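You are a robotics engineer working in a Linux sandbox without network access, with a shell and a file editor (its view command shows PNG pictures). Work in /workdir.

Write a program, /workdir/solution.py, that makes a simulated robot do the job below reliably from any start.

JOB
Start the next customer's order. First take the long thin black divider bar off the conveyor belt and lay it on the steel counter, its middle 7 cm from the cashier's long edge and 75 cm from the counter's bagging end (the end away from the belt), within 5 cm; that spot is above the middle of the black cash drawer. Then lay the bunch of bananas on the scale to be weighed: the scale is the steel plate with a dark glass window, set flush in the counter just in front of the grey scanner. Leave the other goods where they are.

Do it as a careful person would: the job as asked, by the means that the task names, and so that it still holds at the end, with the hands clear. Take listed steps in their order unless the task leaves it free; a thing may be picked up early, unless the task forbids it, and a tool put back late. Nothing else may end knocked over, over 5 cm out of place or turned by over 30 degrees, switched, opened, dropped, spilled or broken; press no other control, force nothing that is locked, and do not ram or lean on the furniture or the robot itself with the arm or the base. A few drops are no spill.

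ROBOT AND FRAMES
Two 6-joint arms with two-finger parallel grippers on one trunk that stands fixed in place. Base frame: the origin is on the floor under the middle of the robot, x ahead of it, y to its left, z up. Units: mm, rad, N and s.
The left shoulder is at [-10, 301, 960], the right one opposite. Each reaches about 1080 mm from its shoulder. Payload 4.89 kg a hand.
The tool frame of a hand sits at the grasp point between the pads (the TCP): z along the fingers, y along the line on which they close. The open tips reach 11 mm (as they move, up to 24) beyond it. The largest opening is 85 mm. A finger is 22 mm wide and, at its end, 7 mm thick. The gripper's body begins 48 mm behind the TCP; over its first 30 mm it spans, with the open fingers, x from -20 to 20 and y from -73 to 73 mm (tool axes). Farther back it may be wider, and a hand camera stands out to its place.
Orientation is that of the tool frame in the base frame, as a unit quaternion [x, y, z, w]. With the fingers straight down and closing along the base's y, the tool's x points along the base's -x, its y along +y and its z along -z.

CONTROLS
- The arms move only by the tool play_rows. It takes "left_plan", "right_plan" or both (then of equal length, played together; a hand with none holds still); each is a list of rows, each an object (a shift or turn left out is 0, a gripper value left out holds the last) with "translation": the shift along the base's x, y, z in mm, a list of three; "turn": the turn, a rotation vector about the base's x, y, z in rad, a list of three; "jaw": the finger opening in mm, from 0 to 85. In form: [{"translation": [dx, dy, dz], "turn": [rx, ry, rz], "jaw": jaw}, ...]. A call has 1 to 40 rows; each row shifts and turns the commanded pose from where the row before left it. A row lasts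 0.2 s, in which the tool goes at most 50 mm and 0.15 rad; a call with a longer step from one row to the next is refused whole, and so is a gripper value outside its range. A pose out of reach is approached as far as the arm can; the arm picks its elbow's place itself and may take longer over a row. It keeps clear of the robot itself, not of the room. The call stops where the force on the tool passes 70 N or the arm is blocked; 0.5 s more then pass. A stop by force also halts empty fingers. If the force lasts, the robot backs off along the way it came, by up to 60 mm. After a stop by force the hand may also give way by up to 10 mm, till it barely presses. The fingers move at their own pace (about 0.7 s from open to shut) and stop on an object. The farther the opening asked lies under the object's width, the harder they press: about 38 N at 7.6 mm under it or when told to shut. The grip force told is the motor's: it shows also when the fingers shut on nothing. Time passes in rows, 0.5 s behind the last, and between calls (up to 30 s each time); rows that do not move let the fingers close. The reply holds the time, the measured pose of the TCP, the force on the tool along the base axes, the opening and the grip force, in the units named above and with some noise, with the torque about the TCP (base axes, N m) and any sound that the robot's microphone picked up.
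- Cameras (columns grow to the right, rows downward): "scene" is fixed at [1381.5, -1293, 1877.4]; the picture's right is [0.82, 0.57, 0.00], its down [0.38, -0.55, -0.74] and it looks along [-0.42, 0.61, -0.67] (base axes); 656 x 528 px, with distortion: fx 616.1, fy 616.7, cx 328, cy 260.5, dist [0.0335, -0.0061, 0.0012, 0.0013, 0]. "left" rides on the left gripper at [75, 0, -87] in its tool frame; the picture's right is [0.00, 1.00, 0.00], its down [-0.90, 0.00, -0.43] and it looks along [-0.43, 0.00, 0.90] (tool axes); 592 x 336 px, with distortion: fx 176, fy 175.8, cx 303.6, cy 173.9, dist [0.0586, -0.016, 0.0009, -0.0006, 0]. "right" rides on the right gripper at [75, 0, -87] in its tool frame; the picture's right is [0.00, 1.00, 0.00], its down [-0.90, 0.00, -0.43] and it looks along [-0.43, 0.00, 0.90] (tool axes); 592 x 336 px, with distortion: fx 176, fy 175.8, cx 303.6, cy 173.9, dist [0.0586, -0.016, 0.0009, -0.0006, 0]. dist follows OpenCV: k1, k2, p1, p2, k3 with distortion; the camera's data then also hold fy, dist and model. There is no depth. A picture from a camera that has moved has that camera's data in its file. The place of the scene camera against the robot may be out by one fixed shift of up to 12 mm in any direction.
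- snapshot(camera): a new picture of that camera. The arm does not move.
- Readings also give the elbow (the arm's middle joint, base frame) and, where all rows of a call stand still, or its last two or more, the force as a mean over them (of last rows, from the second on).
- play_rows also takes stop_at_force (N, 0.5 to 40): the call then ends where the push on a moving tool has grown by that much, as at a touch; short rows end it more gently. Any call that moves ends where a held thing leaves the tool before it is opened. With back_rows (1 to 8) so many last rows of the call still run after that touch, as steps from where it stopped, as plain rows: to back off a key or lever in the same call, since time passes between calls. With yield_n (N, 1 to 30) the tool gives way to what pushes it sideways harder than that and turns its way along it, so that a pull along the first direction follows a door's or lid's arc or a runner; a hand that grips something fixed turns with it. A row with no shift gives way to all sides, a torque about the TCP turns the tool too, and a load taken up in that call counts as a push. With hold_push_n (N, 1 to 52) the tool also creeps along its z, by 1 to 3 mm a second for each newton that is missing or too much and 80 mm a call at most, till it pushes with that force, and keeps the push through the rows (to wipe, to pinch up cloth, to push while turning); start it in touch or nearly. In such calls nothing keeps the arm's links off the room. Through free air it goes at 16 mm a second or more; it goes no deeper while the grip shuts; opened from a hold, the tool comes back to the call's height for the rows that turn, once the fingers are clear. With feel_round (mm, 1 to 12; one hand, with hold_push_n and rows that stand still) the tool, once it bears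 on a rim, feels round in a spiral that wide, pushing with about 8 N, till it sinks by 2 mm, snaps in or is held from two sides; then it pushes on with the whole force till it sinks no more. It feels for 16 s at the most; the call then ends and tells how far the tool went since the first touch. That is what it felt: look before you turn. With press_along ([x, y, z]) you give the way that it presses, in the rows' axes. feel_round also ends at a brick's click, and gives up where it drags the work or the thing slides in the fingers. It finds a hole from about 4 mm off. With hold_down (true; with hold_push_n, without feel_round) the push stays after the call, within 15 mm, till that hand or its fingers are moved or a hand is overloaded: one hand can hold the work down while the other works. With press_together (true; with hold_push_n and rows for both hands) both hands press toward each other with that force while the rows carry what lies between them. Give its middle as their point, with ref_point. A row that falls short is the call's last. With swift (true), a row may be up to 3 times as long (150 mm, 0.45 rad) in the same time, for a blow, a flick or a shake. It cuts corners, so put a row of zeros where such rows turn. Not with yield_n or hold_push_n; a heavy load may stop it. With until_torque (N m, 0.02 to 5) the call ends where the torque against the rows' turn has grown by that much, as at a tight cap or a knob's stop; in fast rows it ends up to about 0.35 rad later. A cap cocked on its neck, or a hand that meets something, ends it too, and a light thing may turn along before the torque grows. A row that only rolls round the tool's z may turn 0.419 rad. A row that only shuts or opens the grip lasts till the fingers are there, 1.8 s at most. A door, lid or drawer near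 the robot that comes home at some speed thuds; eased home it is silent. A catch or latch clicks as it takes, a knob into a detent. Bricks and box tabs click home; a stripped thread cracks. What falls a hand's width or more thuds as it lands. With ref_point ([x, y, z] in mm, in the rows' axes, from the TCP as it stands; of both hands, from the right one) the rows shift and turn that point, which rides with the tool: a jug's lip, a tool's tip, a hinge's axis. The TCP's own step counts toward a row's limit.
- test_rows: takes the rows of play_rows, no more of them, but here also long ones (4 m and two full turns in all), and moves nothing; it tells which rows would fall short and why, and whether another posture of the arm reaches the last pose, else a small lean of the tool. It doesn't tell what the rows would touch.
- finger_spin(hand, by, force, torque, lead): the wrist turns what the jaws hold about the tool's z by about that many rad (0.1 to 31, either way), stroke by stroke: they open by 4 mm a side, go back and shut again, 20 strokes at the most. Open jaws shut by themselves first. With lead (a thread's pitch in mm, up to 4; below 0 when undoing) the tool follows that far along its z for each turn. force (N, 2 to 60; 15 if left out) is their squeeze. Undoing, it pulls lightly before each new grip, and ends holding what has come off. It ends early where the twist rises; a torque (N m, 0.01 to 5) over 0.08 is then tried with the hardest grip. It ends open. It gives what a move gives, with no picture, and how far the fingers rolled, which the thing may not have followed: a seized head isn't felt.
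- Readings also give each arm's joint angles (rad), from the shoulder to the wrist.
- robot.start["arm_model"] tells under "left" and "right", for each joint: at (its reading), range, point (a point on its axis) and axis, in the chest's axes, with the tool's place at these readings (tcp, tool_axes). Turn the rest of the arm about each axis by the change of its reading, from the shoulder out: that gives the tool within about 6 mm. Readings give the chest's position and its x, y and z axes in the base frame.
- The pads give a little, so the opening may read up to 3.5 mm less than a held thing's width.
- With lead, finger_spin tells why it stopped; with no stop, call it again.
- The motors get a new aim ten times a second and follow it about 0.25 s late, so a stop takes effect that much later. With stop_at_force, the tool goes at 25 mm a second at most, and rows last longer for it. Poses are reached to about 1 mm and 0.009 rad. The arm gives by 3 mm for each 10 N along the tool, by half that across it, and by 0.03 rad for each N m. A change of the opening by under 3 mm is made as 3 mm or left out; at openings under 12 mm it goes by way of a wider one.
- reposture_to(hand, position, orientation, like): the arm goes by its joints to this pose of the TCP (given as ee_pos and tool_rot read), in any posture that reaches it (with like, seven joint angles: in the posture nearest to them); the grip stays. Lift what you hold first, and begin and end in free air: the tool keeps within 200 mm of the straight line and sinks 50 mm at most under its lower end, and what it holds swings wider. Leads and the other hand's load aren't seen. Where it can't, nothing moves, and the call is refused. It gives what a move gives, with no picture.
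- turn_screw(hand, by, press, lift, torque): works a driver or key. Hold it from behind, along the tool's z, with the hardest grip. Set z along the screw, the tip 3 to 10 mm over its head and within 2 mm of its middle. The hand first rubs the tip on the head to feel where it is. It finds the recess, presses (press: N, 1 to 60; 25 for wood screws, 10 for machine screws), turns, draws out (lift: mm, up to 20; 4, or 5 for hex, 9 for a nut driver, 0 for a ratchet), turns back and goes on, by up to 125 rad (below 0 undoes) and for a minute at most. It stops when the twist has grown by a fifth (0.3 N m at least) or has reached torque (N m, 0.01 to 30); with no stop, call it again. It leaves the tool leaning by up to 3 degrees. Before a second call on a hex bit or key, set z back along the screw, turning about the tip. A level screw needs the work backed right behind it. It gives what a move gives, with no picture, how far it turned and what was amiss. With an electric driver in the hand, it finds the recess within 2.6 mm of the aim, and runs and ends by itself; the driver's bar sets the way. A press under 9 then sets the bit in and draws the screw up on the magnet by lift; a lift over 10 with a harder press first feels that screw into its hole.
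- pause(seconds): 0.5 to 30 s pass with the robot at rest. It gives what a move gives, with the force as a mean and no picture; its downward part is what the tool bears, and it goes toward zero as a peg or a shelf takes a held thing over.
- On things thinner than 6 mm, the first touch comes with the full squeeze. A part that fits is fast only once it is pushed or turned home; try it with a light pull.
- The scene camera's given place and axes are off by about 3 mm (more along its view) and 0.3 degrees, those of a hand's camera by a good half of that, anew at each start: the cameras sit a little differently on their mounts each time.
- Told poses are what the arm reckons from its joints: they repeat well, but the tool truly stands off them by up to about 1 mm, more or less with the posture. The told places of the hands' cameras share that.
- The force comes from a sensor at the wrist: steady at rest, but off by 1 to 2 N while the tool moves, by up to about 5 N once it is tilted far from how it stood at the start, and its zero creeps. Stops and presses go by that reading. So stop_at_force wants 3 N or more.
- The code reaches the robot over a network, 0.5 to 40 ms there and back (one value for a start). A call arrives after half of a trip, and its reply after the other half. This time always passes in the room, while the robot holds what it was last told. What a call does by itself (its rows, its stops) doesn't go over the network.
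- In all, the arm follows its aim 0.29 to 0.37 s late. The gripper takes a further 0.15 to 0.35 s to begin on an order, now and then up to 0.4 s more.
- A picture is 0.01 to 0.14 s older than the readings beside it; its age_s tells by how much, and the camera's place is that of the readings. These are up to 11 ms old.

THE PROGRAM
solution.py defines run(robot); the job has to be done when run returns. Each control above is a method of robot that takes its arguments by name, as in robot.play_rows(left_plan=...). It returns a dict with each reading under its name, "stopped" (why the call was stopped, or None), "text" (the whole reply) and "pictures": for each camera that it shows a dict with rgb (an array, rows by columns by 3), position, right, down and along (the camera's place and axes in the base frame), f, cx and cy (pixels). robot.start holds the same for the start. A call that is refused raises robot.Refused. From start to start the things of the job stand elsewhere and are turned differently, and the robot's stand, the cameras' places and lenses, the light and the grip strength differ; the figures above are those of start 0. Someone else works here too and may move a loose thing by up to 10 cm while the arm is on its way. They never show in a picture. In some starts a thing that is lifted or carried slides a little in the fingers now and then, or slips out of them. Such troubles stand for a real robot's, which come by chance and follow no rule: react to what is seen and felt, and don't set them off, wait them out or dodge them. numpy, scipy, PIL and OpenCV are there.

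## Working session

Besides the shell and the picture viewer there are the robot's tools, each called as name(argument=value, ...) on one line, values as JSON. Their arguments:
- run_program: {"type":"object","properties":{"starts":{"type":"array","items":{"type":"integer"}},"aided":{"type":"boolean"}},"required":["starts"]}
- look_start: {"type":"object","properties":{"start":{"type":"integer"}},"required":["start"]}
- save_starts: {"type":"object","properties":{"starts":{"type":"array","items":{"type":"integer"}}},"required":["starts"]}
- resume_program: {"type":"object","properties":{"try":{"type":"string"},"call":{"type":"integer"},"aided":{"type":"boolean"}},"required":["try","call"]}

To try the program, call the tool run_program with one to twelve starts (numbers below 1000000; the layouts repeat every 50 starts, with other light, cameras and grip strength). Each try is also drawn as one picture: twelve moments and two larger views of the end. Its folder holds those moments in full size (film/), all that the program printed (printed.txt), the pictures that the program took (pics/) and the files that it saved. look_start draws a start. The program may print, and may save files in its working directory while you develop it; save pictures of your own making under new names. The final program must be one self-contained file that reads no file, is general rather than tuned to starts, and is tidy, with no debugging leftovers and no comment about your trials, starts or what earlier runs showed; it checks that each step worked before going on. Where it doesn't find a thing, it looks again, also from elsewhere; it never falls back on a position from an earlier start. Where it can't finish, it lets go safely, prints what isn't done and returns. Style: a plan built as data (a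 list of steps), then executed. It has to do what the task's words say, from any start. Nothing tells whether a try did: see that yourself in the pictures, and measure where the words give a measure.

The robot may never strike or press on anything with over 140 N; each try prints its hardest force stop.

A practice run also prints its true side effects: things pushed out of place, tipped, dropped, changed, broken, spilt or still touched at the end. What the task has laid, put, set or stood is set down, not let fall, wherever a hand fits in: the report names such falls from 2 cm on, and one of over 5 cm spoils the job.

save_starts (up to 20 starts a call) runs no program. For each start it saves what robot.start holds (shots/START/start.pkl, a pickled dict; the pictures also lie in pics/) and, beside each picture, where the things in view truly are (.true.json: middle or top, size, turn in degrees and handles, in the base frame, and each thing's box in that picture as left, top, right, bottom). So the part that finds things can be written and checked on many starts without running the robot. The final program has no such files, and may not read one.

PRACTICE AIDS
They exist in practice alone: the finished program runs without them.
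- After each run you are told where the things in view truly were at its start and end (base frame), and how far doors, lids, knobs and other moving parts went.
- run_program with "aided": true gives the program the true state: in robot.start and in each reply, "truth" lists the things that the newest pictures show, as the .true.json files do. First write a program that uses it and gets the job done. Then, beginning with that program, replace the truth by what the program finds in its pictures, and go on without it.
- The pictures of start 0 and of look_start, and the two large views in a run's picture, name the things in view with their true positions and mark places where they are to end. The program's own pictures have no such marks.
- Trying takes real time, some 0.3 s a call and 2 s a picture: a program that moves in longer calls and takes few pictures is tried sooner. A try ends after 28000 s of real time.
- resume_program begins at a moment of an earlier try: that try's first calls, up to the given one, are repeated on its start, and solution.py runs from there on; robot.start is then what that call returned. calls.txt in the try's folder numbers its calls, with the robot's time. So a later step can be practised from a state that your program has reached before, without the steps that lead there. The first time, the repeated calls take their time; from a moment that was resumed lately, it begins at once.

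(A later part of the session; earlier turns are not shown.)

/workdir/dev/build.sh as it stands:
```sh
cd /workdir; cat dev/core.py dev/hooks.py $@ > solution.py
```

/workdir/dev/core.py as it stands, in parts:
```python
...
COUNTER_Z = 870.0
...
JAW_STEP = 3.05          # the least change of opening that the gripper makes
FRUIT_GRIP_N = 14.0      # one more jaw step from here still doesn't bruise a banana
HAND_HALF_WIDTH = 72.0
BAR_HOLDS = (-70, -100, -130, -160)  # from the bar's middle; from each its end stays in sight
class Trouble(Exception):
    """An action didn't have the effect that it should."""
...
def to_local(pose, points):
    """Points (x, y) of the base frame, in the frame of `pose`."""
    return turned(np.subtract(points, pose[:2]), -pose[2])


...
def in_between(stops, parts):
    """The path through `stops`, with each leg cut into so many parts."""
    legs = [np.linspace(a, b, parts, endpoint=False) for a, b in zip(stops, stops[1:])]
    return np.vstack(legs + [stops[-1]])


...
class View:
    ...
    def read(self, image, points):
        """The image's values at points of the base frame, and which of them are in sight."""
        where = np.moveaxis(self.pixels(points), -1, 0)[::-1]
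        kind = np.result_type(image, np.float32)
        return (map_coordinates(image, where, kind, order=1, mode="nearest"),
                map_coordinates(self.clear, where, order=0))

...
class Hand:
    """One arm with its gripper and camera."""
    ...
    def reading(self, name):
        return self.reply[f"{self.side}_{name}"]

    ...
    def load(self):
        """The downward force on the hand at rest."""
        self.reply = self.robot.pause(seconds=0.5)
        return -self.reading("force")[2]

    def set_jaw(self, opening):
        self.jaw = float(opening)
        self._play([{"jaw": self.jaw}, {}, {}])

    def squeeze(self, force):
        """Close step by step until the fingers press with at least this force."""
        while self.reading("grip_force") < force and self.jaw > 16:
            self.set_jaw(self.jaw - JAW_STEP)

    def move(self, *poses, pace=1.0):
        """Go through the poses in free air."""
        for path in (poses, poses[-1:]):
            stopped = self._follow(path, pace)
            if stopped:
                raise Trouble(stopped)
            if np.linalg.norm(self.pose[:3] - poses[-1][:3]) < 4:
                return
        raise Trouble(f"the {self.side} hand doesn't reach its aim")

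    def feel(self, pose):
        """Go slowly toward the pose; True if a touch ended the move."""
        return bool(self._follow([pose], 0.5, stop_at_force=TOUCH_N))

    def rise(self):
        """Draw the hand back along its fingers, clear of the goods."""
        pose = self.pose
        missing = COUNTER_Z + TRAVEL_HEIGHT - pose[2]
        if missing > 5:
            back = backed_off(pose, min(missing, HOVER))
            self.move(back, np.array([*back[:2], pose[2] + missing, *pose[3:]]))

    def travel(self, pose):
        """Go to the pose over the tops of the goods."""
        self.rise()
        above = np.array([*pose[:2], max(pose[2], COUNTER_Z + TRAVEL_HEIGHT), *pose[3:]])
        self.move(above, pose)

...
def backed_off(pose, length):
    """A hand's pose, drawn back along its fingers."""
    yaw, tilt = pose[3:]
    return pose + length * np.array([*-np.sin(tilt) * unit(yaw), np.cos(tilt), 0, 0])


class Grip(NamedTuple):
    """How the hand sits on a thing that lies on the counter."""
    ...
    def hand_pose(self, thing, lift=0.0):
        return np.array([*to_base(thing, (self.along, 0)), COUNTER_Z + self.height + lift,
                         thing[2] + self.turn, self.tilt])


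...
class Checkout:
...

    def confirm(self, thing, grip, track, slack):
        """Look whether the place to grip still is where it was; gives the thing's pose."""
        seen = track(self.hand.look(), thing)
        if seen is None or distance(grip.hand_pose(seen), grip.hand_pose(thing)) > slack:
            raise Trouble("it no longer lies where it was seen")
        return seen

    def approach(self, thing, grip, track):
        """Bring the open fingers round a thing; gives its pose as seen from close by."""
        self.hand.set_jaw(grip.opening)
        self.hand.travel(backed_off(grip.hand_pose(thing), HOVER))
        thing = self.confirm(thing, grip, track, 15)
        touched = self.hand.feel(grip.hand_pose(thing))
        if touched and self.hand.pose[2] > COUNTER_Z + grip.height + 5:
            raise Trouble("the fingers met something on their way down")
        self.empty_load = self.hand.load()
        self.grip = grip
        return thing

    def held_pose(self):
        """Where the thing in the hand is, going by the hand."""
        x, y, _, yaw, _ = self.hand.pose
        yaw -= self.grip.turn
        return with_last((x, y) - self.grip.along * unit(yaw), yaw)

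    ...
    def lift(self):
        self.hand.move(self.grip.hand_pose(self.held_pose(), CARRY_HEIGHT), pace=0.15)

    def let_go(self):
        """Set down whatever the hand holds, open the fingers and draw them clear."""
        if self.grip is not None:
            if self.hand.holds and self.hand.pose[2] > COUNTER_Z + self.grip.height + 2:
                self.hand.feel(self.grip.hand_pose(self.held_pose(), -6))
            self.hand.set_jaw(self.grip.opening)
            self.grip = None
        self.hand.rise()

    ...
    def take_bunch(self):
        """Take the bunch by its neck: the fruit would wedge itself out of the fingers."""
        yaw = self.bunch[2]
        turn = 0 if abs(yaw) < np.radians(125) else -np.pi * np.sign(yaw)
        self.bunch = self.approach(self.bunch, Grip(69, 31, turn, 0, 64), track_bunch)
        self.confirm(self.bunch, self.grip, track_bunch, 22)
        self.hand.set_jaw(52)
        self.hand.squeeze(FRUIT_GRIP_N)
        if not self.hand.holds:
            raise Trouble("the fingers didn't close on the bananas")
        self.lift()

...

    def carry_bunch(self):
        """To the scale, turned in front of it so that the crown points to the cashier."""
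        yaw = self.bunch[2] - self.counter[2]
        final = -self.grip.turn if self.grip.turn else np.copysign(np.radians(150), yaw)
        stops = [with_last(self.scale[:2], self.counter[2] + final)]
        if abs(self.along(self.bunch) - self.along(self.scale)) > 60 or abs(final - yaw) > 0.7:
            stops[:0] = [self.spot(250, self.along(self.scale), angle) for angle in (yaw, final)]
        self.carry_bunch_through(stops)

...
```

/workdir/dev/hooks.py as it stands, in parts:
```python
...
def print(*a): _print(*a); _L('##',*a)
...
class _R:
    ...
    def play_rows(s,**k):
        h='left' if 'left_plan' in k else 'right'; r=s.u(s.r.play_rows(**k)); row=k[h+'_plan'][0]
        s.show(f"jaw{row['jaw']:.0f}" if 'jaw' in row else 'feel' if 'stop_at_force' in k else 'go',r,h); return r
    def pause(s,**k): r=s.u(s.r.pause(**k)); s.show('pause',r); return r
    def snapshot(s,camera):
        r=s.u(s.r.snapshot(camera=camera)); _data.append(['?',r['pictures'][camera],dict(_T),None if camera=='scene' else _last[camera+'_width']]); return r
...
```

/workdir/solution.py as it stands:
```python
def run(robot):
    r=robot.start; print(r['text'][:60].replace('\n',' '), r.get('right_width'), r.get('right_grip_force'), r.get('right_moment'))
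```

View /tmp/a.jpg

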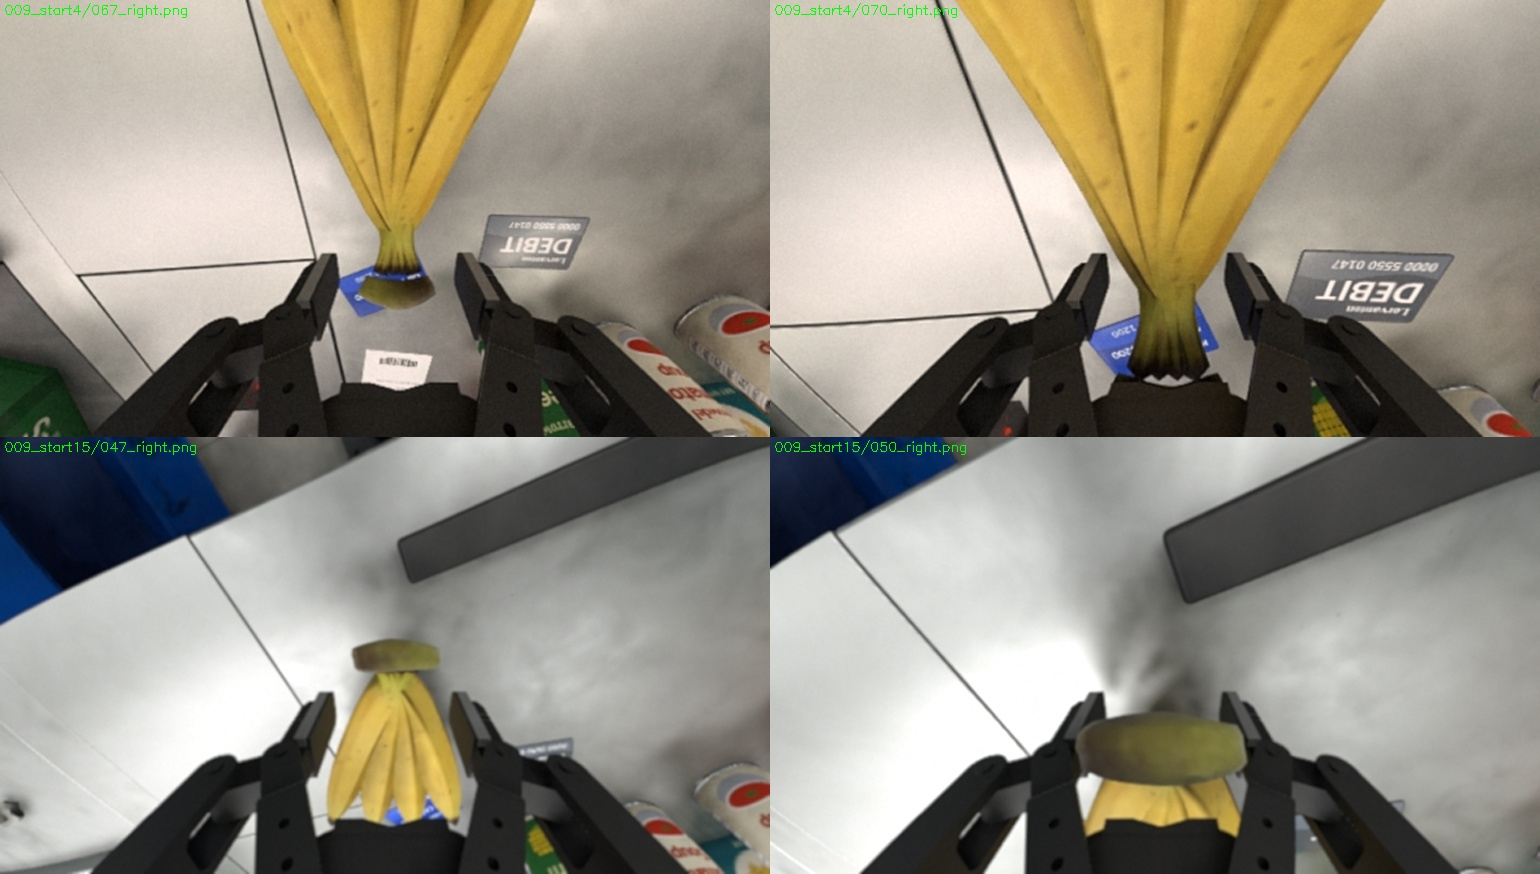

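```bash
cd /workdir; cat > dev/t_carry.py <<'E'


def run(robot):
    h=Hand(robot,'right')
    def T(tag):
        r=robot.snapshot(camera='right'); b=[t for t in r['truth'] if 'banana' in t['name']]
        print(tag,h.reading('ee_pos')[2],'w',h.reading('width'),h.reading('grip_force'),'Fz',h.reading('force')[2],[(t['centre'],t['tilt'],t['foot_top_z'][0]) for t in b])
    T('0'); p=h.pose
    try:
        h.move(p+[0,0,30,0,0],pace=.15); T('lift')
        h.move(p+[0,-150,30,0,0],pace=.55); T('go')
        h.move(p+[-60,-200,30,-1.5,0],pace=.55); T('turn')
        h.move(p+[0,-100,30,0,0],pace=.55); T('back')
    except Trouble as e: print(e); T('x')
E
cat dev/core.py dev/t_carry.py > solution.py
```

```text
(no output)
```

resume_program(try="009_start4", call=66, aided=true)

```text
start 4: the program ran to its end; ended at 124 s after 7 calls; force stops 0; side effects: bananas is still touched; picture: runs/013_start4/film.png
truly, at the start (base frame, mm): lane divider bar middle [1088.0, -593.0, 884.0], turned 162.0 degrees; front strip top [585.0, 0.0, 870.0], turned -90.0 degrees; bunch of bananas middle [661.0, -225.0, 903.0], turned -4.0 degrees; scale top [910.0, -417.0, 870.0], turned -90.0 degrees; grey bank card middle [765.0, -110.0, 870.0], turned -96.0 degrees; cash drawer middle [577.0, 6.0, 752.0], slid to 0.0 (shut 0.0, open 310.0); tomato soup can middle [870.0, 90.0, 920.0], turned -65.0 degrees; baked beans can middle [850.0, 180.0, 925.0], turned -90.0 degrees; tomato soup can middle [900.0, -10.0, 920.0], turned -110.0 degrees; sweet corn can middle [890.0, -110.0, 925.0], turned -85.0 degrees; belt switch middle [471.0, -418.0, 764.0], turned to -12.0 degrees (shut -12.0, open 12.0); lane light switch middle [471.0, -504.0, 766.0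], turned to 12.0 degrees (shut -12.0, open 12.0); till power switch middle [471.0, -332.0, 766.0], turned to 12.0 degrees (shut -12.0, open 12.0); blue gift card middle [805.0, -245.0, 870.0], turned -70.0 degrees; crumpled receipt middle [621.0, -700.0, 885.0], turned -90.0 degrees; ink pad middle [385.0, -790.0, 878.0], turned 0.0 degrees
truly, at the end (base frame, mm): lane divider bar middle [528.0, 4.0, 884.0], turned 90.0 degrees; front strip top [585.0, 0.0, 870.0], turned -90.0 degrees; bunch of bananas middle [673.0, -371.0, 906.0], turned -92.0 degrees; scale top [910.0, -417.0, 870.0], turned -90.0 degrees; blue gift card middle [805.0, -245.0, 870.0], turned -70.0 degrees; scale platter middle [916.0, -418.0, 864.0], slid to 0.0 (shut 0.0, open 8.0); crumpled receipt middle [621.0, -700.0, 885.0], turned -90.0 degrees; coupon slip middle [945.0, -245.0, 870.0], its own corners [[911.0, -198.0, 870.0], [895.0, -274.0, 870.0], [978.0, -292.0, 870.0], [995.0, -216.0, 870.0]], 100% lying open; grey bank card middle [765.0, -110.0, 870.0], turned -96.0 degrees; sweet corn can middle [890.0, -110.0, 925.0], turned -85.0 degrees
truly, parts that move: cash drawer slides from 0 (shut) to 310 (open) mm: 0 at the start, 0 to 0 on the way, 0 at the end; belt switch turns from -12 (shut) to 12 (open) degrees: -12 at the start, -12 to -12 on the way, -12 at the end; lane light switch turns from -12 (shut) to 12 (open) degrees: 12 at the start, 12 to 12 on the way, 12 at the end; till power switch turns from -12 (shut) to 12 (open) degrees: 12 at the start, 12 to 12 on the way, 12 at the end; scale platter slides from 0 (shut) to 8 (open) mm: 0 at the start, 0 to 0 on the way, 0 at the end
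0 901.0 w 27.4 12.8 Fz 0.6 [([660.0, -223.0, 905.0], 6, 860.0)]
lift 931.2 w 27.7 15.1 Fz -5.5 [([660.0, -223.0, 935.0], 7, 889.0)]
go 930.8 w 27.4 14.2 Fz -5.0 [([659.0, -374.0, 934.0], 8, 887.0)]
stopped in row 23 (right hand): the held thing left the tool; the commanded pose is now the measured one
x 931.7 w 20.2 0.2 Fz 1.3 [([673.0, -371.0, 906.0], 17, 845.0)]
```

resume_program(try="009_start4", call=64, aided=true)

```text
start 4: the program ran to its end; ended at 113 s after 3 calls; force stops 0; side effects: bananas is still touched; picture: runs/014_start4/film.png
truly, at the start (base frame, mm): lane divider bar middle [1088.0, -593.0, 884.0], turned 162.0 degrees; front strip top [585.0, 0.0, 870.0], turned -90.0 degrees; bunch of bananas middle [661.0, -225.0, 903.0], turned -4.0 degrees; scale top [910.0, -417.0, 870.0], turned -90.0 degrees; grey bank card middle [765.0, -110.0, 870.0], turned -96.0 degrees; cash drawer middle [577.0, 6.0, 752.0], slid to 0.0 (shut 0.0, open 310.0); tomato soup can middle [870.0, 90.0, 920.0], turned -65.0 degrees; baked beans can middle [850.0, 180.0, 925.0], turned -90.0 degrees; tomato soup can middle [900.0, -10.0, 920.0], turned -110.0 degrees; sweet corn can middle [890.0, -110.0, 925.0], turned -85.0 degrees; belt switch middle [471.0, -418.0, 764.0], turned to -12.0 degrees (shut -12.0, open 12.0); lane light switch middle [471.0, -504.0, 766.0], turned to 12.0 degrees (shut -12.0, open 12.0); till power switch middle [471.0, -332.0, 766.0], turned to 12.0 degrees (shut -12.0, open 12.0); blue gift card middle [805.0, -245.0, 870.0], turned -70.0 degrees; crumpled receipt middle [621.0, -700.0, 885.0], turned -90.0 degrees; ink pad middle [385.0, -790.0, 878.0], turned 0.0 degrees
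truly, at the end (base frame, mm): lane divider bar middle [528.0, 4.0, 884.0], turned 90.0 degrees; front strip top [585.0, 0.0, 870.0], turned -90.0 degrees; bunch of bananas middle [661.0, -220.0, 903.0], turned -7.0 degrees; scale top [910.0, -417.0, 870.0], turned -90.0 degrees; blue gift card middle [805.0, -245.0, 870.0], turned -70.0 degrees; grey bank card middle [765.0, -110.0, 870.0], turned -96.0 degrees; sweet corn can middle [890.0, -110.0, 925.0], turned -85.0 degrees; coupon slip middle [945.0, -245.0, 870.0], its own corners [[911.0, -198.0, 870.0], [895.0, -274.0, 870.0], [978.0, -292.0, 870.0], [995.0, -216.0, 870.0]], 100% lying open; scale platter middle [916.0, -418.0, 864.0], slid to 0.0 (shut 0.0, open 8.0); tomato soup can middle [900.0, -10.0, 920.0], turned -110.0 degrees; apple middle [1020.0, -115.0, 903.0], turned -90.0 degrees; tomato soup can middle [870.0, 90.0, 920.0], turned -65.0 degrees; raisin box middle [1020.0, -10.0, 935.0], turned -96.0 degrees; apple middle [1120.0, -115.0, 903.0], turned -20.0 degrees; baked beans can middle [850.0, 180.0, 925.0], turned -90.0 degrees; macaroni box middle [1000.0, 120.0, 960.0], turned -82.0 degrees
truly, parts that move: cash drawer slides from 0 (shut) to 310 (open) mm: 0 at the start, 0 to 0 on the way, 0 at the end; belt switch turns from -12 (shut) to 12 (open) degrees: -12 at the start, -12 to -12 on the way, -12 at the end; lane light switch turns from -12 (shut) to 12 (open) degrees: 12 at the start, 12 to 12 on the way, 12 at the end; till power switch turns from -12 (shut) to 12 (open) degrees: 12 at the start, 12 to 12 on the way, 12 at the end; scale platter slides from 0 (shut) to 8 (open) mm: 0 at the start, 0 to 0 on the way, 0 at the end; number zero key slides from 0 (shut) to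 3 (open) mm: -0 at the start, -0 to -0 on the way, -0 at the end; number one key slides from 0 (shut) to 3 (open) mm: -0 at the start, -0 to -0 on the way, -0 at the end; double zero key slides from 0 (shut) to 3 (open) mm: -0 at the start, -0 to -0 on the way, -0 at the end
0 899.9 w 32.0 8.1 Fz -0.1 [([661.0, -223.0, 903.0], 3, 866.0)]
stopped in row 6 (right hand): the held thing left the tool; the commanded pose is now the measured one
x 931.5 w 32.8 2.0 Fz 0.4 [([661.0, -220.0, 903.0], 0, 870.0)]
```

```bash
cd /workdir; for r in 006_start4 006_start1; do echo == $r; sed -E 's/ q \[[^]]*\]//; s/ M \[[^]]*\]//; s/None \[\]//; s/ +/ /g' runs/$r/log.txt | cut -c1-170 | head -24; done; sed -n '/^def run/,$p' runs/006_start4/solution.py
```

```text
== 006_start4
go 3.6 [687.8, -227.8, 961.4] F [0.1, 0.2, -0.3] w 85.3 0.0 
go 5.0 [658.3, -146.9, 961.2] F [-0.2, 0.1, -0.1] w 85.3 0.2 
===== 28 21 82
 TRUE [631.0, -147.0, 903.0] 1.0 tilt 1
go 9.2 [658.2, -145.4, 890.7] F [0.2, 0.6, 0.5] w 85.3 0.1 
pause 10.4 [658.2, -145.5, 890.7] F [-0.3, 0.3, -0.2] w 85.3 0.1 
jaw 11.6 [658.1, -145.5, 890.7] F [0.4, 0.2, 0.2] w 82.4 0.0 
jaw 12.8 [658.3, -145.8, 890.8] F [1.1, -1.6, 0.3] w 79.6 1.1 
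jaw 14.0 [658.5, -145.7, 890.8] F [0.6, -1.0, 0.3] w 74.9 1.5 
jaw 15.3 [658.5, -145.7, 890.9] F [1.8, -0.1, 0.7] w 72.7 2.7 
jaw 16.4 [659.0, -145.8, 890.3] F [2.0, 0.0, 0.8] w 69.8 3.9 stopped in row 2 (right hand): the held thing left the tool; the commanded pose is now the measured one []
jaw 17.6 [659.1, -146.0, 890.8] F [0.9, 0.5, 0.5] w 60.1 7.9 stopped in row 3 (right hand): the held thing left the tool; the commanded pose is now the measured one []
jaw 18.8 [659.3, -145.7, 890.7] F [0.7, 1.6, -0.4] w 64.1 0.3 
jaw 20.0 [659.1, -145.7, 890.9] F [0.5, 0.2, 0.5] w 61.2 4.2 
jaw 21.3 [659.6, -146.1, 891.7] F [1.6, 0.3, 2.2] w 52.6 12.1 stopped in row 3 (right hand): the held thing left the tool; the commanded pose is now the measured one []
jaw 22.5 [659.3, -145.9, 891.6] F [0.3, 0.4, 0.4] w 55.4 1.3 
jaw 23.9 [660.1, -146.0, 891.8] F [1.4, 0.4, 0.4] w 51.1 4.5 
jaw 25.2 [660.5, -146.0, 891.8] F [1.9, 0.0, 0.2] w 50.0 6.6 
jaw 26.4 [660.0, -146.1, 891.5] F [0.6, 0.9, -0.3] w 47.2 1.4 stopped in row 2 (right hand): the held thing left the tool; the commanded pose is now the measured one []
jaw 27.9 [660.4, -146.2, 891.8] F [2.0, -0.2, 1.7] w 42.5 3.8 
jaw 30.2 [660.1, -145.9, 891.9] F [0.8, -0.3, 1.1] w 40.3 1.9 stopped in row 3 (right hand): the held thing left the tool; the commanded pose is now the measured one []
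jaw 31.8 [660.3, -146.1, 892.1] F [0.9, 0.1, 0.0] w 38.9 10.0 
jaw 34.0 [660.5, -145.5, 892.2] F [0.2, -0.5, -0.2] w 37.4 16.4 
 TRUE [596.0, -145.0, 903.0] 0.0 tilt 3
== 006_start1
go 2.9 [728.2, -227.9, 968.6] F [0.0, -0.2, -0.2] w 85.3 0.0 
go 3.8 [728.2, -228.0, 967.8] F [-0.2, 0.4, -0.3] w 85.3 0.2 
===== 56 28 58
 TRUE [672.0, -227.0, 903.0] -1.0 tilt 0
go 7.2 [728.1, -228.0, 898.4] F [0.1, 0.5, 0.3] w 85.3 0.1 
pause 8.3 [728.1, -228.0, 898.5] F [0.3, 0.7, 0.3] w 85.3 0.0 
jaw 10.0 [728.1, -228.0, 898.5] F [0.3, 0.6, 0.5] w 58.3 0.1 
jaw 11.2 [728.1, -228.0, 898.5] F [0.4, 0.4, 0.1] w 55.1 0.1 
jaw 12.5 [728.1, -228.0, 898.5] F [0.3, 0.5, 0.1] w 52.1 0.0 
jaw 13.7 [728.2, -228.1, 898.6] F [0.9, 0.0, 0.5] w 49.1 0.0 
jaw 15.0 [727.9, -227.7, 898.6] F [2.0, 1.3, 2.3] w 46.4 5.1 
jaw 17.1 [728.1, -227.8, 898.4] F [2.0, 0.5, 2.3] w 45.1 11.6 
jaw 18.7 [728.1, -227.7, 898.5] F [-0.1, 0.9, 0.6] w 44.0 20.1 
 TRUE [671.0, -227.0, 903.0] 0.0 tilt 0
go 20.6 [728.5, -228.2, 915.4] F [0.6, -0.1, -5.2] w 41.3 9.5 stopped in row 5 (right hand): the held thing left the tool; the commanded pose is now the measured one []
pause 21.7 [728.4, -228.2, 915.3] F [0.3, -0.1, -5.4] w 41.3 9.0 
 TRUE [668.0, -227.0, 912.0] 0.0 tilt 9
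go 23.6 [727.9, -327.8, 928.2] F [0.1, 0.1, -5.7] w 41.3 9.6 
go 25.2 [727.7, -227.8, 927.9] F [0.0, 0.0, -5.6] w 41.3 9.1 
pause 27.8 [727.7, -228.1, 928.0] F [-0.1, -0.1, -5.8] w 41.3 9.6 
 TRUE [667.0, -226.0, 925.0] 0.0 tilt 9
go 29.8 [728.7, -227.6, 901.6] F [2.9, 1.6, 2.6] w 40.8 7.6 
pause 30.9 [728.7, -227.7, 901.6] F [2.8, 1.4, 2.6] w 40.8 8.0 
jaw 33.4 [728.7, -227.7, 901.8] F [-0.5, 0.3, 0.1] w 85.3 0.1 
def run(robot):
    a=A(robot); T=a.T
    for uu,z,j in {-4:[(28,21,82),(38,21,76),(48,24,64)],-1:[(56,28,58),(62,34,52),(68,40,46),(72,42,46)]}[int(T['bunch of bananas']['yaw'])]:
        for k in range(2):
            B=T['bunch of bananas']; b=np.array(B['centre']); yb=B['yaw']; b[2]=870
            u=np.array([np.cos(np.radians(yb)),np.sin(np.radians(yb)),0])
            g=b+u*uu+[0,0,z]
            a.go(g+[0,0,70],ori(yb),jaw=85); 
            if not k: a.snap()
        print('=====',uu,z,j); bb(T)
        a.go(g,ori(yb),stop_at_force=6); a.pause()
        while j>10:
            r=a.jaw(j); j-=3
            if r['right_grip_force']>14: break
        a.snap(); bb(T)
        a.go(g+[0,0,30],step=5); a.pause(); a.snap(); bb(T)
        a.go(g+[0,-100,30],step=20); a.go(g+[0,0,30],step=20); a.pause(2); a.snap('scene'); bb(T)
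        a.go(g,step=5); a.pause(); a.jaw(85)
        a.go(g+[0,0,90]); a.snap()
```

```bash
cd /workdir; cat > solution.py <<'E'
def run(robot):
    def P(rows):
        r=robot.play_rows(right_plan=rows); return r
    def f(r): return f"{r['right_width']}/{r['right_grip_force']}{'S' if r['stopped'] else ''}"
    wig=lambda n,j:[dict({'translation':[.6*(-1)**i,0,0]},**({'jaw':j} if i==0 else {})) for i in range(n)]
    P([{'jaw':36}]); t=None; out=[]
    for j in (33,30,27,24,21,18):
        r=P([{'jaw':j},{},{}]); out.append(f"{j}:{f(r)}({0 if t is None else r['time_s']-t:.1f}s)"); t=r['time_s']
    print('steps',*out)
    for j in (29,28,27,26,25,24,22):
        P([{'jaw':40}]); r=P([{'jaw':j},{},{}]); print('direct',j,f(r),f(robot.pause(seconds=2)),end='; ')
    print()
    for pre,j in (((33,30),27),((33,30,27),24),((),25)):
        out=[]
        for n in (1,2,3,4,5,6,8):
            P([{'jaw':36}])
            for p in pre: P([{'jaw':p},{},{}])
            out.append(f(P(wig(n,j)))); robot.pause(seconds=1)
        print(pre,j,*out)
E
sed -n 14,18p runs/009_start4/calls.txt
```

```text
14 25.4 s snapshot
15 28.7 s play_rows
16 29.7 s pause
17 31.5 s play_rows
18 33.1 s play_rows
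```

resume_program(try="009_start4", call=33)

```text
start 4: the program ran to its end; ended at 245 s after 126 calls; force stops 0; side effects: divider is still touched; picture: runs/015_start4/film.png
truly, at the start (base frame, mm): lane divider bar middle [1088.0, -593.0, 884.0], turned 162.0 degrees; front strip top [585.0, 0.0, 870.0], turned -90.0 degrees; bunch of bananas middle [661.0, -225.0, 903.0], turned -4.0 degrees; scale top [910.0, -417.0, 870.0], turned -90.0 degrees; grey bank card middle [765.0, -110.0, 870.0], turned -96.0 degrees; cash drawer middle [577.0, 6.0, 752.0], slid to 0.0 (shut 0.0, open 310.0); tomato soup can middle [870.0, 90.0, 920.0], turned -65.0 degrees; baked beans can middle [850.0, 180.0, 925.0], turned -90.0 degrees; tomato soup can middle [900.0, -10.0, 920.0], turned -110.0 degrees; sweet corn can middle [890.0, -110.0, 925.0], turned -85.0 degrees; belt switch middle [471.0, -418.0, 764.0], turned to -12.0 degrees (shut -12.0, open 12.0); lane light switch middle [471.0, -504.0, 766.0], turned to 12.0 degrees (shut -12.0, open 12.0); till power switch middle [471.0, -332.0, 766.0], turned to 12.0 degrees (shut -12.0, open 12.0); blue gift card middle [805.0, -245.0, 870.0], turned -70.0 degrees; crumpled receipt middle [621.0, -700.0, 885.0], turned -90.0 degrees; ink pad middle [385.0, -790.0, 878.0], turned 0.0 degrees
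truly, at the end (base frame, mm): lane divider bar middle [974.0, -554.0, 884.0], turned 160.0 degrees; front strip top [585.0, 0.0, 870.0], turned -90.0 degrees; bunch of bananas middle [661.0, -225.0, 903.0], turned -4.0 degrees; scale top [910.0, -417.0, 870.0], turned -90.0 degrees; scale platter middle [916.0, -418.0, 864.0], slid to 0.0 (shut 0.0, open 8.0); cracker box middle [1046.0, -733.0, 915.0], turned -108.0 degrees; coupon slip middle [945.0, -245.0, 870.0], its own corners [[911.0, -198.0, 870.0], [895.0, -274.0, 870.0], [978.0, -292.0, 870.0], [995.0, -216.0, 870.0]], 100% lying open; blue gift card middle [805.0, -245.0, 870.0], turned -70.0 degrees; crumpled receipt middle [621.0, -700.0, 885.0], turned -90.0 degrees; number zero key middle [1167.0, -649.0, 1136.0], slid to -0.0 (shut 0.0, open 3.0); double zero key middle [1168.0, -680.0, 1135.0], slid to -0.0 (shut 0.0, open 3.0); number one key middle [1174.0, -639.0, 1154.0], slid to -0.0 (shut 0.0, open 3.0); number two key middle [1174.0, -660.0, 1154.0], slid to -0.0 (shut 0.0, open 3.0); number three key middle [1174.0, -681.0, 1153.0], slid to -0.0 (shut 0.0, open 3.0); enter key middle [1171.0, -702.0, 1143.0], slid to -0.0 (shut 0.0, open 3.0); number four key middle [1180.0, -639.0, 1173.0], slid to -0.0 (shut 0.0, open 3.0)
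truly, parts that move: cash drawer slides from 0 (shut) to 310 (open) mm: 0 at the start, 0 to 0 on the way, 0 at the end; belt switch turns from -12 (shut) to 12 (open) degrees: -12 at the start, -12 to -12 on the way, -12 at the end; lane light switch turns from -12 (shut) to 12 (open) degrees: 12 at the start, 12 to 12 on the way, 12 at the end; till power switch turns from -12 (shut) to 12 (open) degrees: 12 at the start, 12 to 12 on the way, 12 at the end; scale platter slides from 0 (shut) to 8 (open) mm: 0 at the start, 0 to 0 on the way, 0 at the end; number zero key slides from 0 (shut) to 3 (open) mm: -0 at the start, -0 to -0 on the way, -0 at the end; number one key slides from 0 (shut) to 3 (open) mm: -0 at the start, -0 to -0 on the way, -0 at the end; double zero key slides from 0 (shut) to 3 (open) mm: -0 at the start, -0 to -0 on the way, -0 at the end
steps 33:32.8/0.1(0.0s) 30:29.9/0.1(1.2s) 27:28.4/3.4(1.2s) 24:28.1/17.3(1.6s) 21:28.1/31.2(1.4s) 18:28.1/31.3(1.2s)
direct 29 29.2/0.1 29.2/0.0; direct 28 28.4/0.2 28.4/0.0; direct 27 28.1/2.2 28.1/1.8; direct 26 28.1/18.0 28.1/18.6; direct 25 28.1/18.2 28.1/18.3; direct 24 28.1/19.0 28.1/18.5; direct 22 28.1/31.0 28.1/30.4; 
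(33, 30) 27 28.1/1.8 28.1/3.1 28.1/2.5 28.1/2.9 28.1/3.0 28.1/3.0 28.1/2.9
(33, 30, 27) 24 28.1/17.6 28.1/17.4 28.1/17.8 28.1/17.2 28.1/16.7 28.1/17.4 28.1/17.2
() 25 28.1/18.4 28.1/18.1 28.1/18.1 28.1/17.8 28.1/18.1 28.1/18.0 28.1/18.5
```

```bash
cd /workdir; python3 - <<'E'
s=open('dev/core.py').read()
def sub(a,b,new):
    global s
    i=s.index(a); j=s.index(b,i); s=s[:i]+new+s[j:]
def rep(a,b):
    global s
    assert s.count(a)==1,(a,s.count(a)); s=s.replace(a,b)
sub("    def squeeze(","    def move(",'''    def squeeze(self, force):
        """Close until the fingers press with this force, in ever finer steps so that they
        never press much harder.  A fine step is made by easing off first."""
        while self.reading("grip_force") < force and self.jaw > 16:
            step = (force + 4 - self.reading("grip_force")) / JAW_STIFFNESS
            aim = self.jaw - (JAW_STEP if self.reading("grip_force") < 1.5 else step)
            if self.jaw - aim < JAW_STEP - 0.01:
                self.set_jaw(self.jaw + JAW_STEP)
            self.set_jaw(aim)

''')
rep("FRUIT_GRIP_N = 14.0 ","JAW_STIFFNESS = 6.0      # at most, in N for each mm that the jaws are kept from closing\nFRUIT_GRIP_N = 14.0 ")
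open('dev/core.py','w').write(s)
E
cat > dev/t_grips.py <<'E'


def run(robot):
    h=Hand(robot,'right'); log=open('log.txt','w')
    def truth():
        for c in ('right','scene'):
            b=[t for t in robot.snapshot(camera=c)['truth'] if 'banana' in t['name']]
            if b: return b[0]
    pose=lambda b: np.array([*b['centre'][:2],np.radians(b['yaw'])])
    T={t['name']:t for t in robot.start['truth']}; sc=T['scale']['top']; home=np.array([sc[0]-230,sc[1]+30,-np.pi/2])
    b=T['bunch of bananas']
    wf=lambda: f"{h.reading('width'):.0f}/{h.reading('grip_force'):.0f}"
    def carry(g,a,c,H=35):
        h.move(*[g.hand_pose(p,H) for p in in_between([a,c],1+int(abs(a[2]-c[2])/.06))],pace=.55)
    for u,z,tl,F in TRIALS:
        p=pose(b); g=Grip(u,z,0,np.radians(tl),64); out=[f'u{u} z{z} t{tl} F{F}:']
        try:
            h.set_jaw(64); h.travel(backed_off(g.hand_pose(p),65)); h.move(g.hand_pose(p),pace=.4)
            h.set_jaw(np.interp(u,(50,56,62,69),(61,55,49,43))); h.squeeze(F); out+=['sq',wf()]
            try: h.move(g.hand_pose(p,35),pace=.15)
            except Trouble:
                out+=['(stop)']; h.move(g.hand_pose(p,35),pace=.15)
            L=h.load(); out+=['lift',wf(),f'L{L:.0f}']
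            if L<2: raise Trouble('x')
            carry(g,p,home+[0,0,1.3]); out+=[wf()]; carry(g,home+[0,0,1.3],home+[0,0,-1]); out+=[wf()]; carry(g,home+[0,0,-1],home+[150,-30,-1]); carry(g,home+[150,-30,-1],home)
            L=h.load(); b=truth(); out+=[wf(),f"L{L:.0f} dz{b['centre'][2]-938:.0f} tilt{b['tilt']}",to_local(home,b['centre'][:2]).round()]
            h.feel(g.hand_pose(home,-3))
        except Trouble as e: out+=['LOST',wf()]
        h.set_jaw(64); h.rise(); b=truth(); log.write(' '.join(map(str,out))+'\n'); log.flush()
E
(cat dev/core.py dev/t_grips.py; echo "TRIALS=[(69,31,0,15)]+[(u,z,0,F) for F in (14,8) for u,z in ((50,26),(56,26),(62,26),(69,26),(74,26),(56,32),(62,32),(66,32),(70,32),(74,32),(62,39),(69,39))]") > solution.py
```

```text
(no output)
```

run_program(starts=[0,3], aided=true)

```text
start 0: the program ran to its end; ended at 1256 s after 643 calls; force stops 0; side effects: none; picture: runs/016_start0/film.png
truly, at the start (base frame, mm): lane divider bar middle [1088.0, -643.0, 884.0], turned 162.0 degrees; front strip top [585.0, -50.0, 870.0], turned -90.0 degrees; bunch of bananas middle [648.0, -257.0, 903.0], turned -77.0 degrees; scale top [910.0, -467.0, 870.0], turned -90.0 degrees; belt switch middle [471.0, -468.0, 764.0], turned to -12.0 degrees (shut -12.0, open 12.0); till power switch middle [471.0, -382.0, 766.0], turned to 12.0 degrees (shut -12.0, open 12.0); lane light switch middle [471.0, -554.0, 766.0], turned to 12.0 degrees (shut -12.0, open 12.0); crumpled receipt middle [621.0, -750.0, 885.0], turned -90.0 degrees; cash drawer middle [577.0, -44.0, 752.0], slid to 0.0 (shut 0.0, open 310.0)
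truly, at the end (base frame, mm): lane divider bar middle [1088.0, -643.0, 884.0], turned 162.0 degrees; front strip top [585.0, -50.0, 870.0], turned -90.0 degrees; bunch of bananas middle [681.0, -435.0, 903.0], turned -92.0 degrees; scale top [910.0, -467.0, 870.0], turned -90.0 degrees; crumpled receipt middle [621.0, -750.0, 885.0], turned -90.0 degrees; scale platter middle [916.0, -467.0, 864.0], slid to 0.0 (shut 0.0, open 8.0); blue gift card middle [805.0, -295.0, 870.0], turned -70.0 degrees; belt switch middle [471.0, -468.0, 764.0], turned to -12.0 degrees (shut -12.0, open 12.0); lane light switch middle [471.0, -554.0, 766.0], turned to 12.0 degrees (shut -12.0, open 12.0); till power switch middle [471.0, -382.0, 766.0], turned to 12.0 degrees (shut -12.0, open 12.0); coupon slip middle [945.0, -295.0, 870.0], its own corners [[912.0, -248.0, 870.0], [895.0, -324.0, 870.0], [978.0, -342.0, 870.0], [995.0, -266.0, 870.0]], 100% lying open; grey bank card middle [765.0, -160.0, 870.0], turned -96.0 degrees; sweet corn can middle [890.0, -160.0, 925.0], turned -85.0 degrees; cash drawer middle [577.0, -44.0, 752.0], slid to 0.0 (shut 0.0, open 310.0)
truly, parts that move: belt switch turns from -12 (shut) to 12 (open) degrees: -12 at the start, -12 to -12 on the way, -12 at the end; till power switch turns from -12 (shut) to 12 (open) degrees: 12 at the start, 12 to 12 on the way, 12 at the end; lane light switch turns from -12 (shut) to 12 (open) degrees: 12 at the start, 12 to 12 on the way, 12 at the end; cash drawer slides from 0 (shut) to 310 (open) mm: 0 at the start, 0 to 0 on the way, 0 at the end; scale platter slides from 0 (shut) to 8 (open) mm: 0 at the start, 0 to 0 on the way, 0 at the end

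start 3: the program ran to its end; ended at 1543 s after 775 calls; force stops 0; side effects: none; picture: runs/016_start3/film.png
truly, at the start (base frame, mm): lane divider bar middle [1038.0, -593.0, 884.0], turned 162.0 degrees; front strip top [535.0, 0.0, 870.0], turned -90.0 degrees; bunch of bananas middle [595.0, -188.0, 903.0], turned -89.0 degrees; scale top [860.0, -417.0, 870.0], turned -90.0 degrees; belt switch middle [421.0, -418.0, 764.0], turned to -12.0 degrees (shut -12.0, open 12.0); lane light switch middle [421.0, -504.0, 766.0], turned to 12.0 degrees (shut -12.0, open 12.0); till power switch middle [421.0, -332.0, 766.0], turned to 12.0 degrees (shut -12.0, open 12.0); crumpled receipt middle [571.0, -700.0, 885.0], turned -90.0 degrees; grey bank card middle [715.0, -110.0, 870.0], turned -96.0 degrees; cash drawer middle [527.0, 6.0, 752.0], slid to 0.0 (shut 0.0, open 310.0); tomato soup can middle [820.0, 90.0, 920.0], turned -65.0 degrees; baked beans can middle [800.0, 180.0, 925.0], turned -90.0 degrees
truly, at the end (base frame, mm): lane divider bar middle [1038.0, -593.0, 884.0], turned 162.0 degrees; front strip top [535.0, 0.0, 870.0], turned -90.0 degrees; bunch of bananas middle [632.0, -386.0, 903.0], turned -91.0 degrees; scale top [860.0, -417.0, 870.0], turned -90.0 degrees; crumpled receipt middle [571.0, -700.0, 885.0], turned -90.0 degrees; scale platter middle [866.0, -418.0, 864.0], slid to 0.0 (shut 0.0, open 8.0); blue gift card middle [755.0, -245.0, 870.0], turned -70.0 degrees; coupon slip middle [895.0, -245.0, 870.0], its own corners [[861.0, -198.0, 870.0], [845.0, -274.0, 870.0], [928.0, -292.0, 870.0], [945.0, -216.0, 870.0]], 100% lying open; grey bank card middle [715.0, -110.0, 870.0], turned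 -96.0 degrees; sweet corn can middle [840.0, -110.0, 925.0], turned -85.0 degrees; cash drawer middle [527.0, 6.0, 752.0], slid to 0.0 (shut 0.0, open 310.0); tomato soup can middle [820.0, 90.0, 920.0], turned -65.0 degrees; baked beans can middle [800.0, 180.0, 925.0], turned -90.0 degrees
truly, parts that move: belt switch turns from -12 (shut) to 12 (open) degrees: -12 at the start, -12 to -12 on the way, -12 at the end; lane light switch turns from -12 (shut) to 12 (open) degrees: 12 at the start, 12 to 12 on the way, 12 at the end; till power switch turns from -12 (shut) to 12 (open) degrees: 12 at the start, 12 to 12 on the way, 12 at the end; cash drawer slides from 0 (shut) to 310 (open) mm: 0 at the start, 0 to 0 on the way, 0 at the end; scale platter slides from 0 (shut) to 8 (open) mm: 0 at the start, 0 to 0 on the way, 0 at the end
```

```bash
cd /workdir; for d in runs/016*; do echo $d; cat $d/log.txt; done
```

```text
runs/016_start0
u69 z31 t0 F15: sq 74/23 (stop) lift 43/0 L-1 LOST 43/0
u50 z26 t0 F14: sq 28/14 lift 28/15 L6 27/15 27/14 27/15 L5 dz-5 tilt6 [-20.   4.]
u56 z26 t0 F14: sq 44/15 lift 42/7 L5 41/7 42/6 41/6 L6 dz-11 tilt8 [-4.  2.]
u62 z26 t0 F14: sq 28/14 lift 27/14 L6 27/14 27/14 27/15 L5 dz-5 tilt7 [-8.  3.]
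u69 z26 t0 F14: sq 28/17 lift 32/0 L0 LOST 32/0
u74 z26 t0 F14: sq 52/15 lift 44/5 L-1 LOST 44/5
u56 z32 t0 F14: sq 27/15 lift 27/16 L6 27/16 27/17 27/17 L5 dz-1 tilt6 [-15.   4.]
u62 z32 t0 F14: sq 39/16 lift 38/12 L5 36/8 36/7 36/8 L5 dz-7 tilt3 [-4.  4.]
u66 z32 t0 F14: sq 29/15 lift 28/11 L4 28/12 28/11 28/11 L5 dz-7 tilt4 [-5.  1.]
u70 z32 t0 F14: sq 27/18 lift 27/18 L6 27/19 27/19 27/19 L4 dz-2 tilt5 [-1.  1.]
u74 z32 t0 F14: sq 28/15 lift 28/15 L6 28/15 28/15 28/15 L5 dz-8 tilt3 [4. 1.]
u62 z39 t0 F14: sq 28/14 lift 28/15 L6 28/15 28/17 28/16 L5 dz-4 tilt2 [-9.  2.]
u69 z39 t0 F14: sq 27/16 lift 28/18 L6 27/17 28/16 28/17 L6 dz-1 tilt4 [-1.  1.]
u50 z26 t0 F8: sq 49/10 (stop) lift 46/0 L1 LOST 46/0
u56 z26 t0 F8: sq 41/8 lift 40/6 L5 40/6 40/6 40/6 L5 dz-8 tilt8 [-4.  2.]
u62 z26 t0 F8: sq 39/11 (stop) lift 38/9 L6 38/8 38/8 38/9 L5 dz-3 tilt5 [-2.  2.]
u69 z26 t0 F8: sq 30/10 lift 30/10 L6 29/8 29/9 29/9 L5 dz-2 tilt5 [-1.  1.]
u74 z26 t0 F8: sq 52/16 (stop) LOST 42/0
u56 z32 t0 F8: sq 44/9 (stop) lift 42/0 L1 LOST 42/0
u62 z32 t0 F8: sq 39/8 (stop) lift 38/6 L6 38/6 38/6 38/6 L6 dz-6 tilt5 [-2.  2.]
u66 z32 t0 F8: sq 28/12 lift 28/11 L6 28/11 28/10 28/11 L6 dz4 tilt6 [-5.  3.]
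u70 z32 t0 F8: sq 28/9 lift 28/10 L6 28/10 28/10 28/10 L6 dz-5 tilt4 [0. 4.]
u74 z32 t0 F8: sq 28/8 lift 28/8 L6 28/8 28/8 28/8 L6 dz3 tilt6 [3. 2.]
u62 z39 t0 F8: sq 39/9 (stop) lift 38/5 L6 38/5 38/5 38/5 L6 dz-10 tilt7 [-2.  2.]
u69 z39 t0 F8: sq 29/10 lift 29/9 L6 29/9 29/9 29/8 L6 dz1 tilt3 [-2.  1.]
runs/016_start3
u69 z31 t0 F15: sq 28/16 lift 28/16 L6 28/17 28/17 28/16 L5 dz0 tilt6 [-2.  2.]
u50 z26 t0 F14: sq 28/15 lift 28/15 L6 28/16 28/16 28/15 L6 dz-5 tilt6 [-21.   2.]
u56 z26 t0 F14: sq 28/14 lift 28/16 L6 28/16 28/16 28/17 L6 dz-3 tilt8 [-16.   2.]
u62 z26 t0 F14: sq 29/14 lift 29/15 L6 28/11 28/12 28/13 L5 dz-4 tilt8 [-9.  1.]
u69 z26 t0 F14: sq 28/15 lift 28/15 L6 28/16 28/16 28/16 L6 dz-3 tilt8 [-1.  2.]
u74 z26 t0 F14: sq 28/15 lift 28/15 L6 28/15 28/16 28/15 L6 dz-5 tilt7 [3. 1.]
u56 z32 t0 F14: sq 29/15 lift 29/15 L6 28/14 28/15 28/15 L5 dz-2 tilt6 [-16.   2.]
u62 z32 t0 F14: sq 29/14 lift 28/14 L6 28/14 28/15 28/14 L6 dz-1 tilt6 [-9.  2.]
u66 z32 t0 F14: sq 29/14 lift 28/14 L6 28/13 28/13 28/13 L6 dz0 tilt6 [-5.  3.]
u70 z32 t0 F14: sq 28/16 lift 28/15 L6 28/16 28/16 28/16 L5 dz0 tilt7 [-1.  3.]
u74 z32 t0 F14: sq 28/14 lift 28/14 L6 28/14 28/14 28/14 L5 dz-1 tilt5 [3. 3.]
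u62 z39 t0 F14: sq 29/16 lift 29/15 L5 29/15 29/15 29/16 L5 dz-2 tilt3 [-9.  3.]
u69 z39 t0 F14: sq 29/14 lift 29/14 L6 30/15 29/14 30/14 L6 dz-2 tilt2 [-1.  3.]
u50 z26 t0 F8: sq 50/9 (stop) lift 48/3 L6 48/3 48/3 48/3 L5 dz-22 tilt14 [-6.  2.]
u56 z26 t0 F8: sq 45/8 (stop) lift 44/5 L6 44/4 44/5 44/5 L6 dz-9 tilt10 [-4.  1.]
u62 z26 t0 F8: sq 35/8 lift 34/6 L6 34/7 34/7 34/7 L6 dz1 tilt2 [-6.  2.]
u69 z26 t0 F8: sq 32/9 lift 32/7 L5 32/7 32/7 32/7 L6 dz0 tilt5 [-1.  1.]
u74 z26 t0 F8: sq 54/12 (stop) lift 44/1 L2 LOST 44/1
u56 z32 t0 F8: sq 44/9 lift 43/5 L6 43/5 43/5 43/6 L5 dz-5 tilt9 [-4.  3.]
u62 z32 t0 F8: sq 37/8 lift 37/7 L6 37/8 37/8 37/7 L5 dz2 tilt1 [-4.  2.]
u66 z32 t0 F8: sq 32/10 lift 32/8 L6 32/8 32/8 32/8 L5 dz2 tilt4 [-4.  2.]
u70 z32 t0 F8: sq 31/9 lift 31/8 L6 31/8 31/8 31/8 L5 dz0 tilt4 [-1.  3.]
u74 z32 t0 F8: sq 30/10 lift 30/10 L5 30/10 30/10 30/10 L5 dz-2 tilt5 [3. 2.]
u62 z39 t0 F8: sq 39/8 lift 39/8 L5 39/7 38/6 38/6 L5 dz0 tilt4 [-3.  2.]
u69 z39 t0 F8: sq 32/8 lift 32/8 L5 32/8 32/8 32/8 L5 dz0 tilt1 [-1.  1.]
```

```bash
cd /workdir; python3 - <<'E'
s=open('dev/core.py').read()
def sub(a,b,new):
    global s
    i=s.index(a); j=s.index(b,i); s=s[:i]+new+s[j:]
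def rep(a,b):
    global s
    assert s.count(a)==1,(a,s.count(a)); s=s.replace(a,b)
sub("FRUIT_GRIP_N = 14.0","HAND_HALF_WIDTH =","FRUIT_GRIP_N = 11.0      # carries the bunch by its neck without bruising it\n")
sub("        self.bunch = self.approach(self.bunch, Grip(69","    def carry_bunch(self)",'''        self.bunch = self.approach(self.bunch, Grip(68, 38, turn, 0, 64), track_bunch)
        if turn == 0:  # from the other side, the crown now hides the fruit
            self.confirm(self.bunch, self.grip, track_bunch)
        self.hand.squeeze(FRUIT_GRIP_N)
        if not self.hand.holds or not 22 < self.hand.reading("width") < 43:
            raise Trouble("the fingers didn't close on the bananas' neck")
        self.lift()

    def carry_bunch_through(self, stops):
        try:
            for stop in stops:
                if self.weight() < 3.5:
                    raise Trouble("the hand doesn't bear the bananas' weight")
                if self.hand.reading("grip_force") < 5:
                    self.hand.set_jaw(self.hand.jaw - JAW_STEP)
                self.carry(stop)
        finally:
            self.bunch = self.held_pose()

''')
rep("def confirm(self, thing, grip, track, slack):","def confirm(self, thing, grip, track):")
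rep("grip.hand_pose(thing)) > slack:","grip.hand_pose(thing)) > 15:")
rep("self.confirm(thing, grip, track, 15)","self.confirm(thing, grip, track)")
rep("    def held_pose(self):",'''    def weight(self):
        """The weight of what hangs in the hand."""
        return self.hand.load() - self.empty_load

    def held_pose(self):''')
rep("""            if self.hand.holds and self.hand.pose[2] > COUNTER_Z + self.grip.height + 2:
""","""            lifted = self.hand.pose[2] > COUNTER_Z + self.grip.height + 2
            if lifted and (self.hand.holds or self.weight() > 2):
""")
open('dev/core.py','w').write(s)
E
sh dev/build.sh; python3 -c "import ast;ast.parse(open('solution.py').read())"
```

```text
(no output)
```

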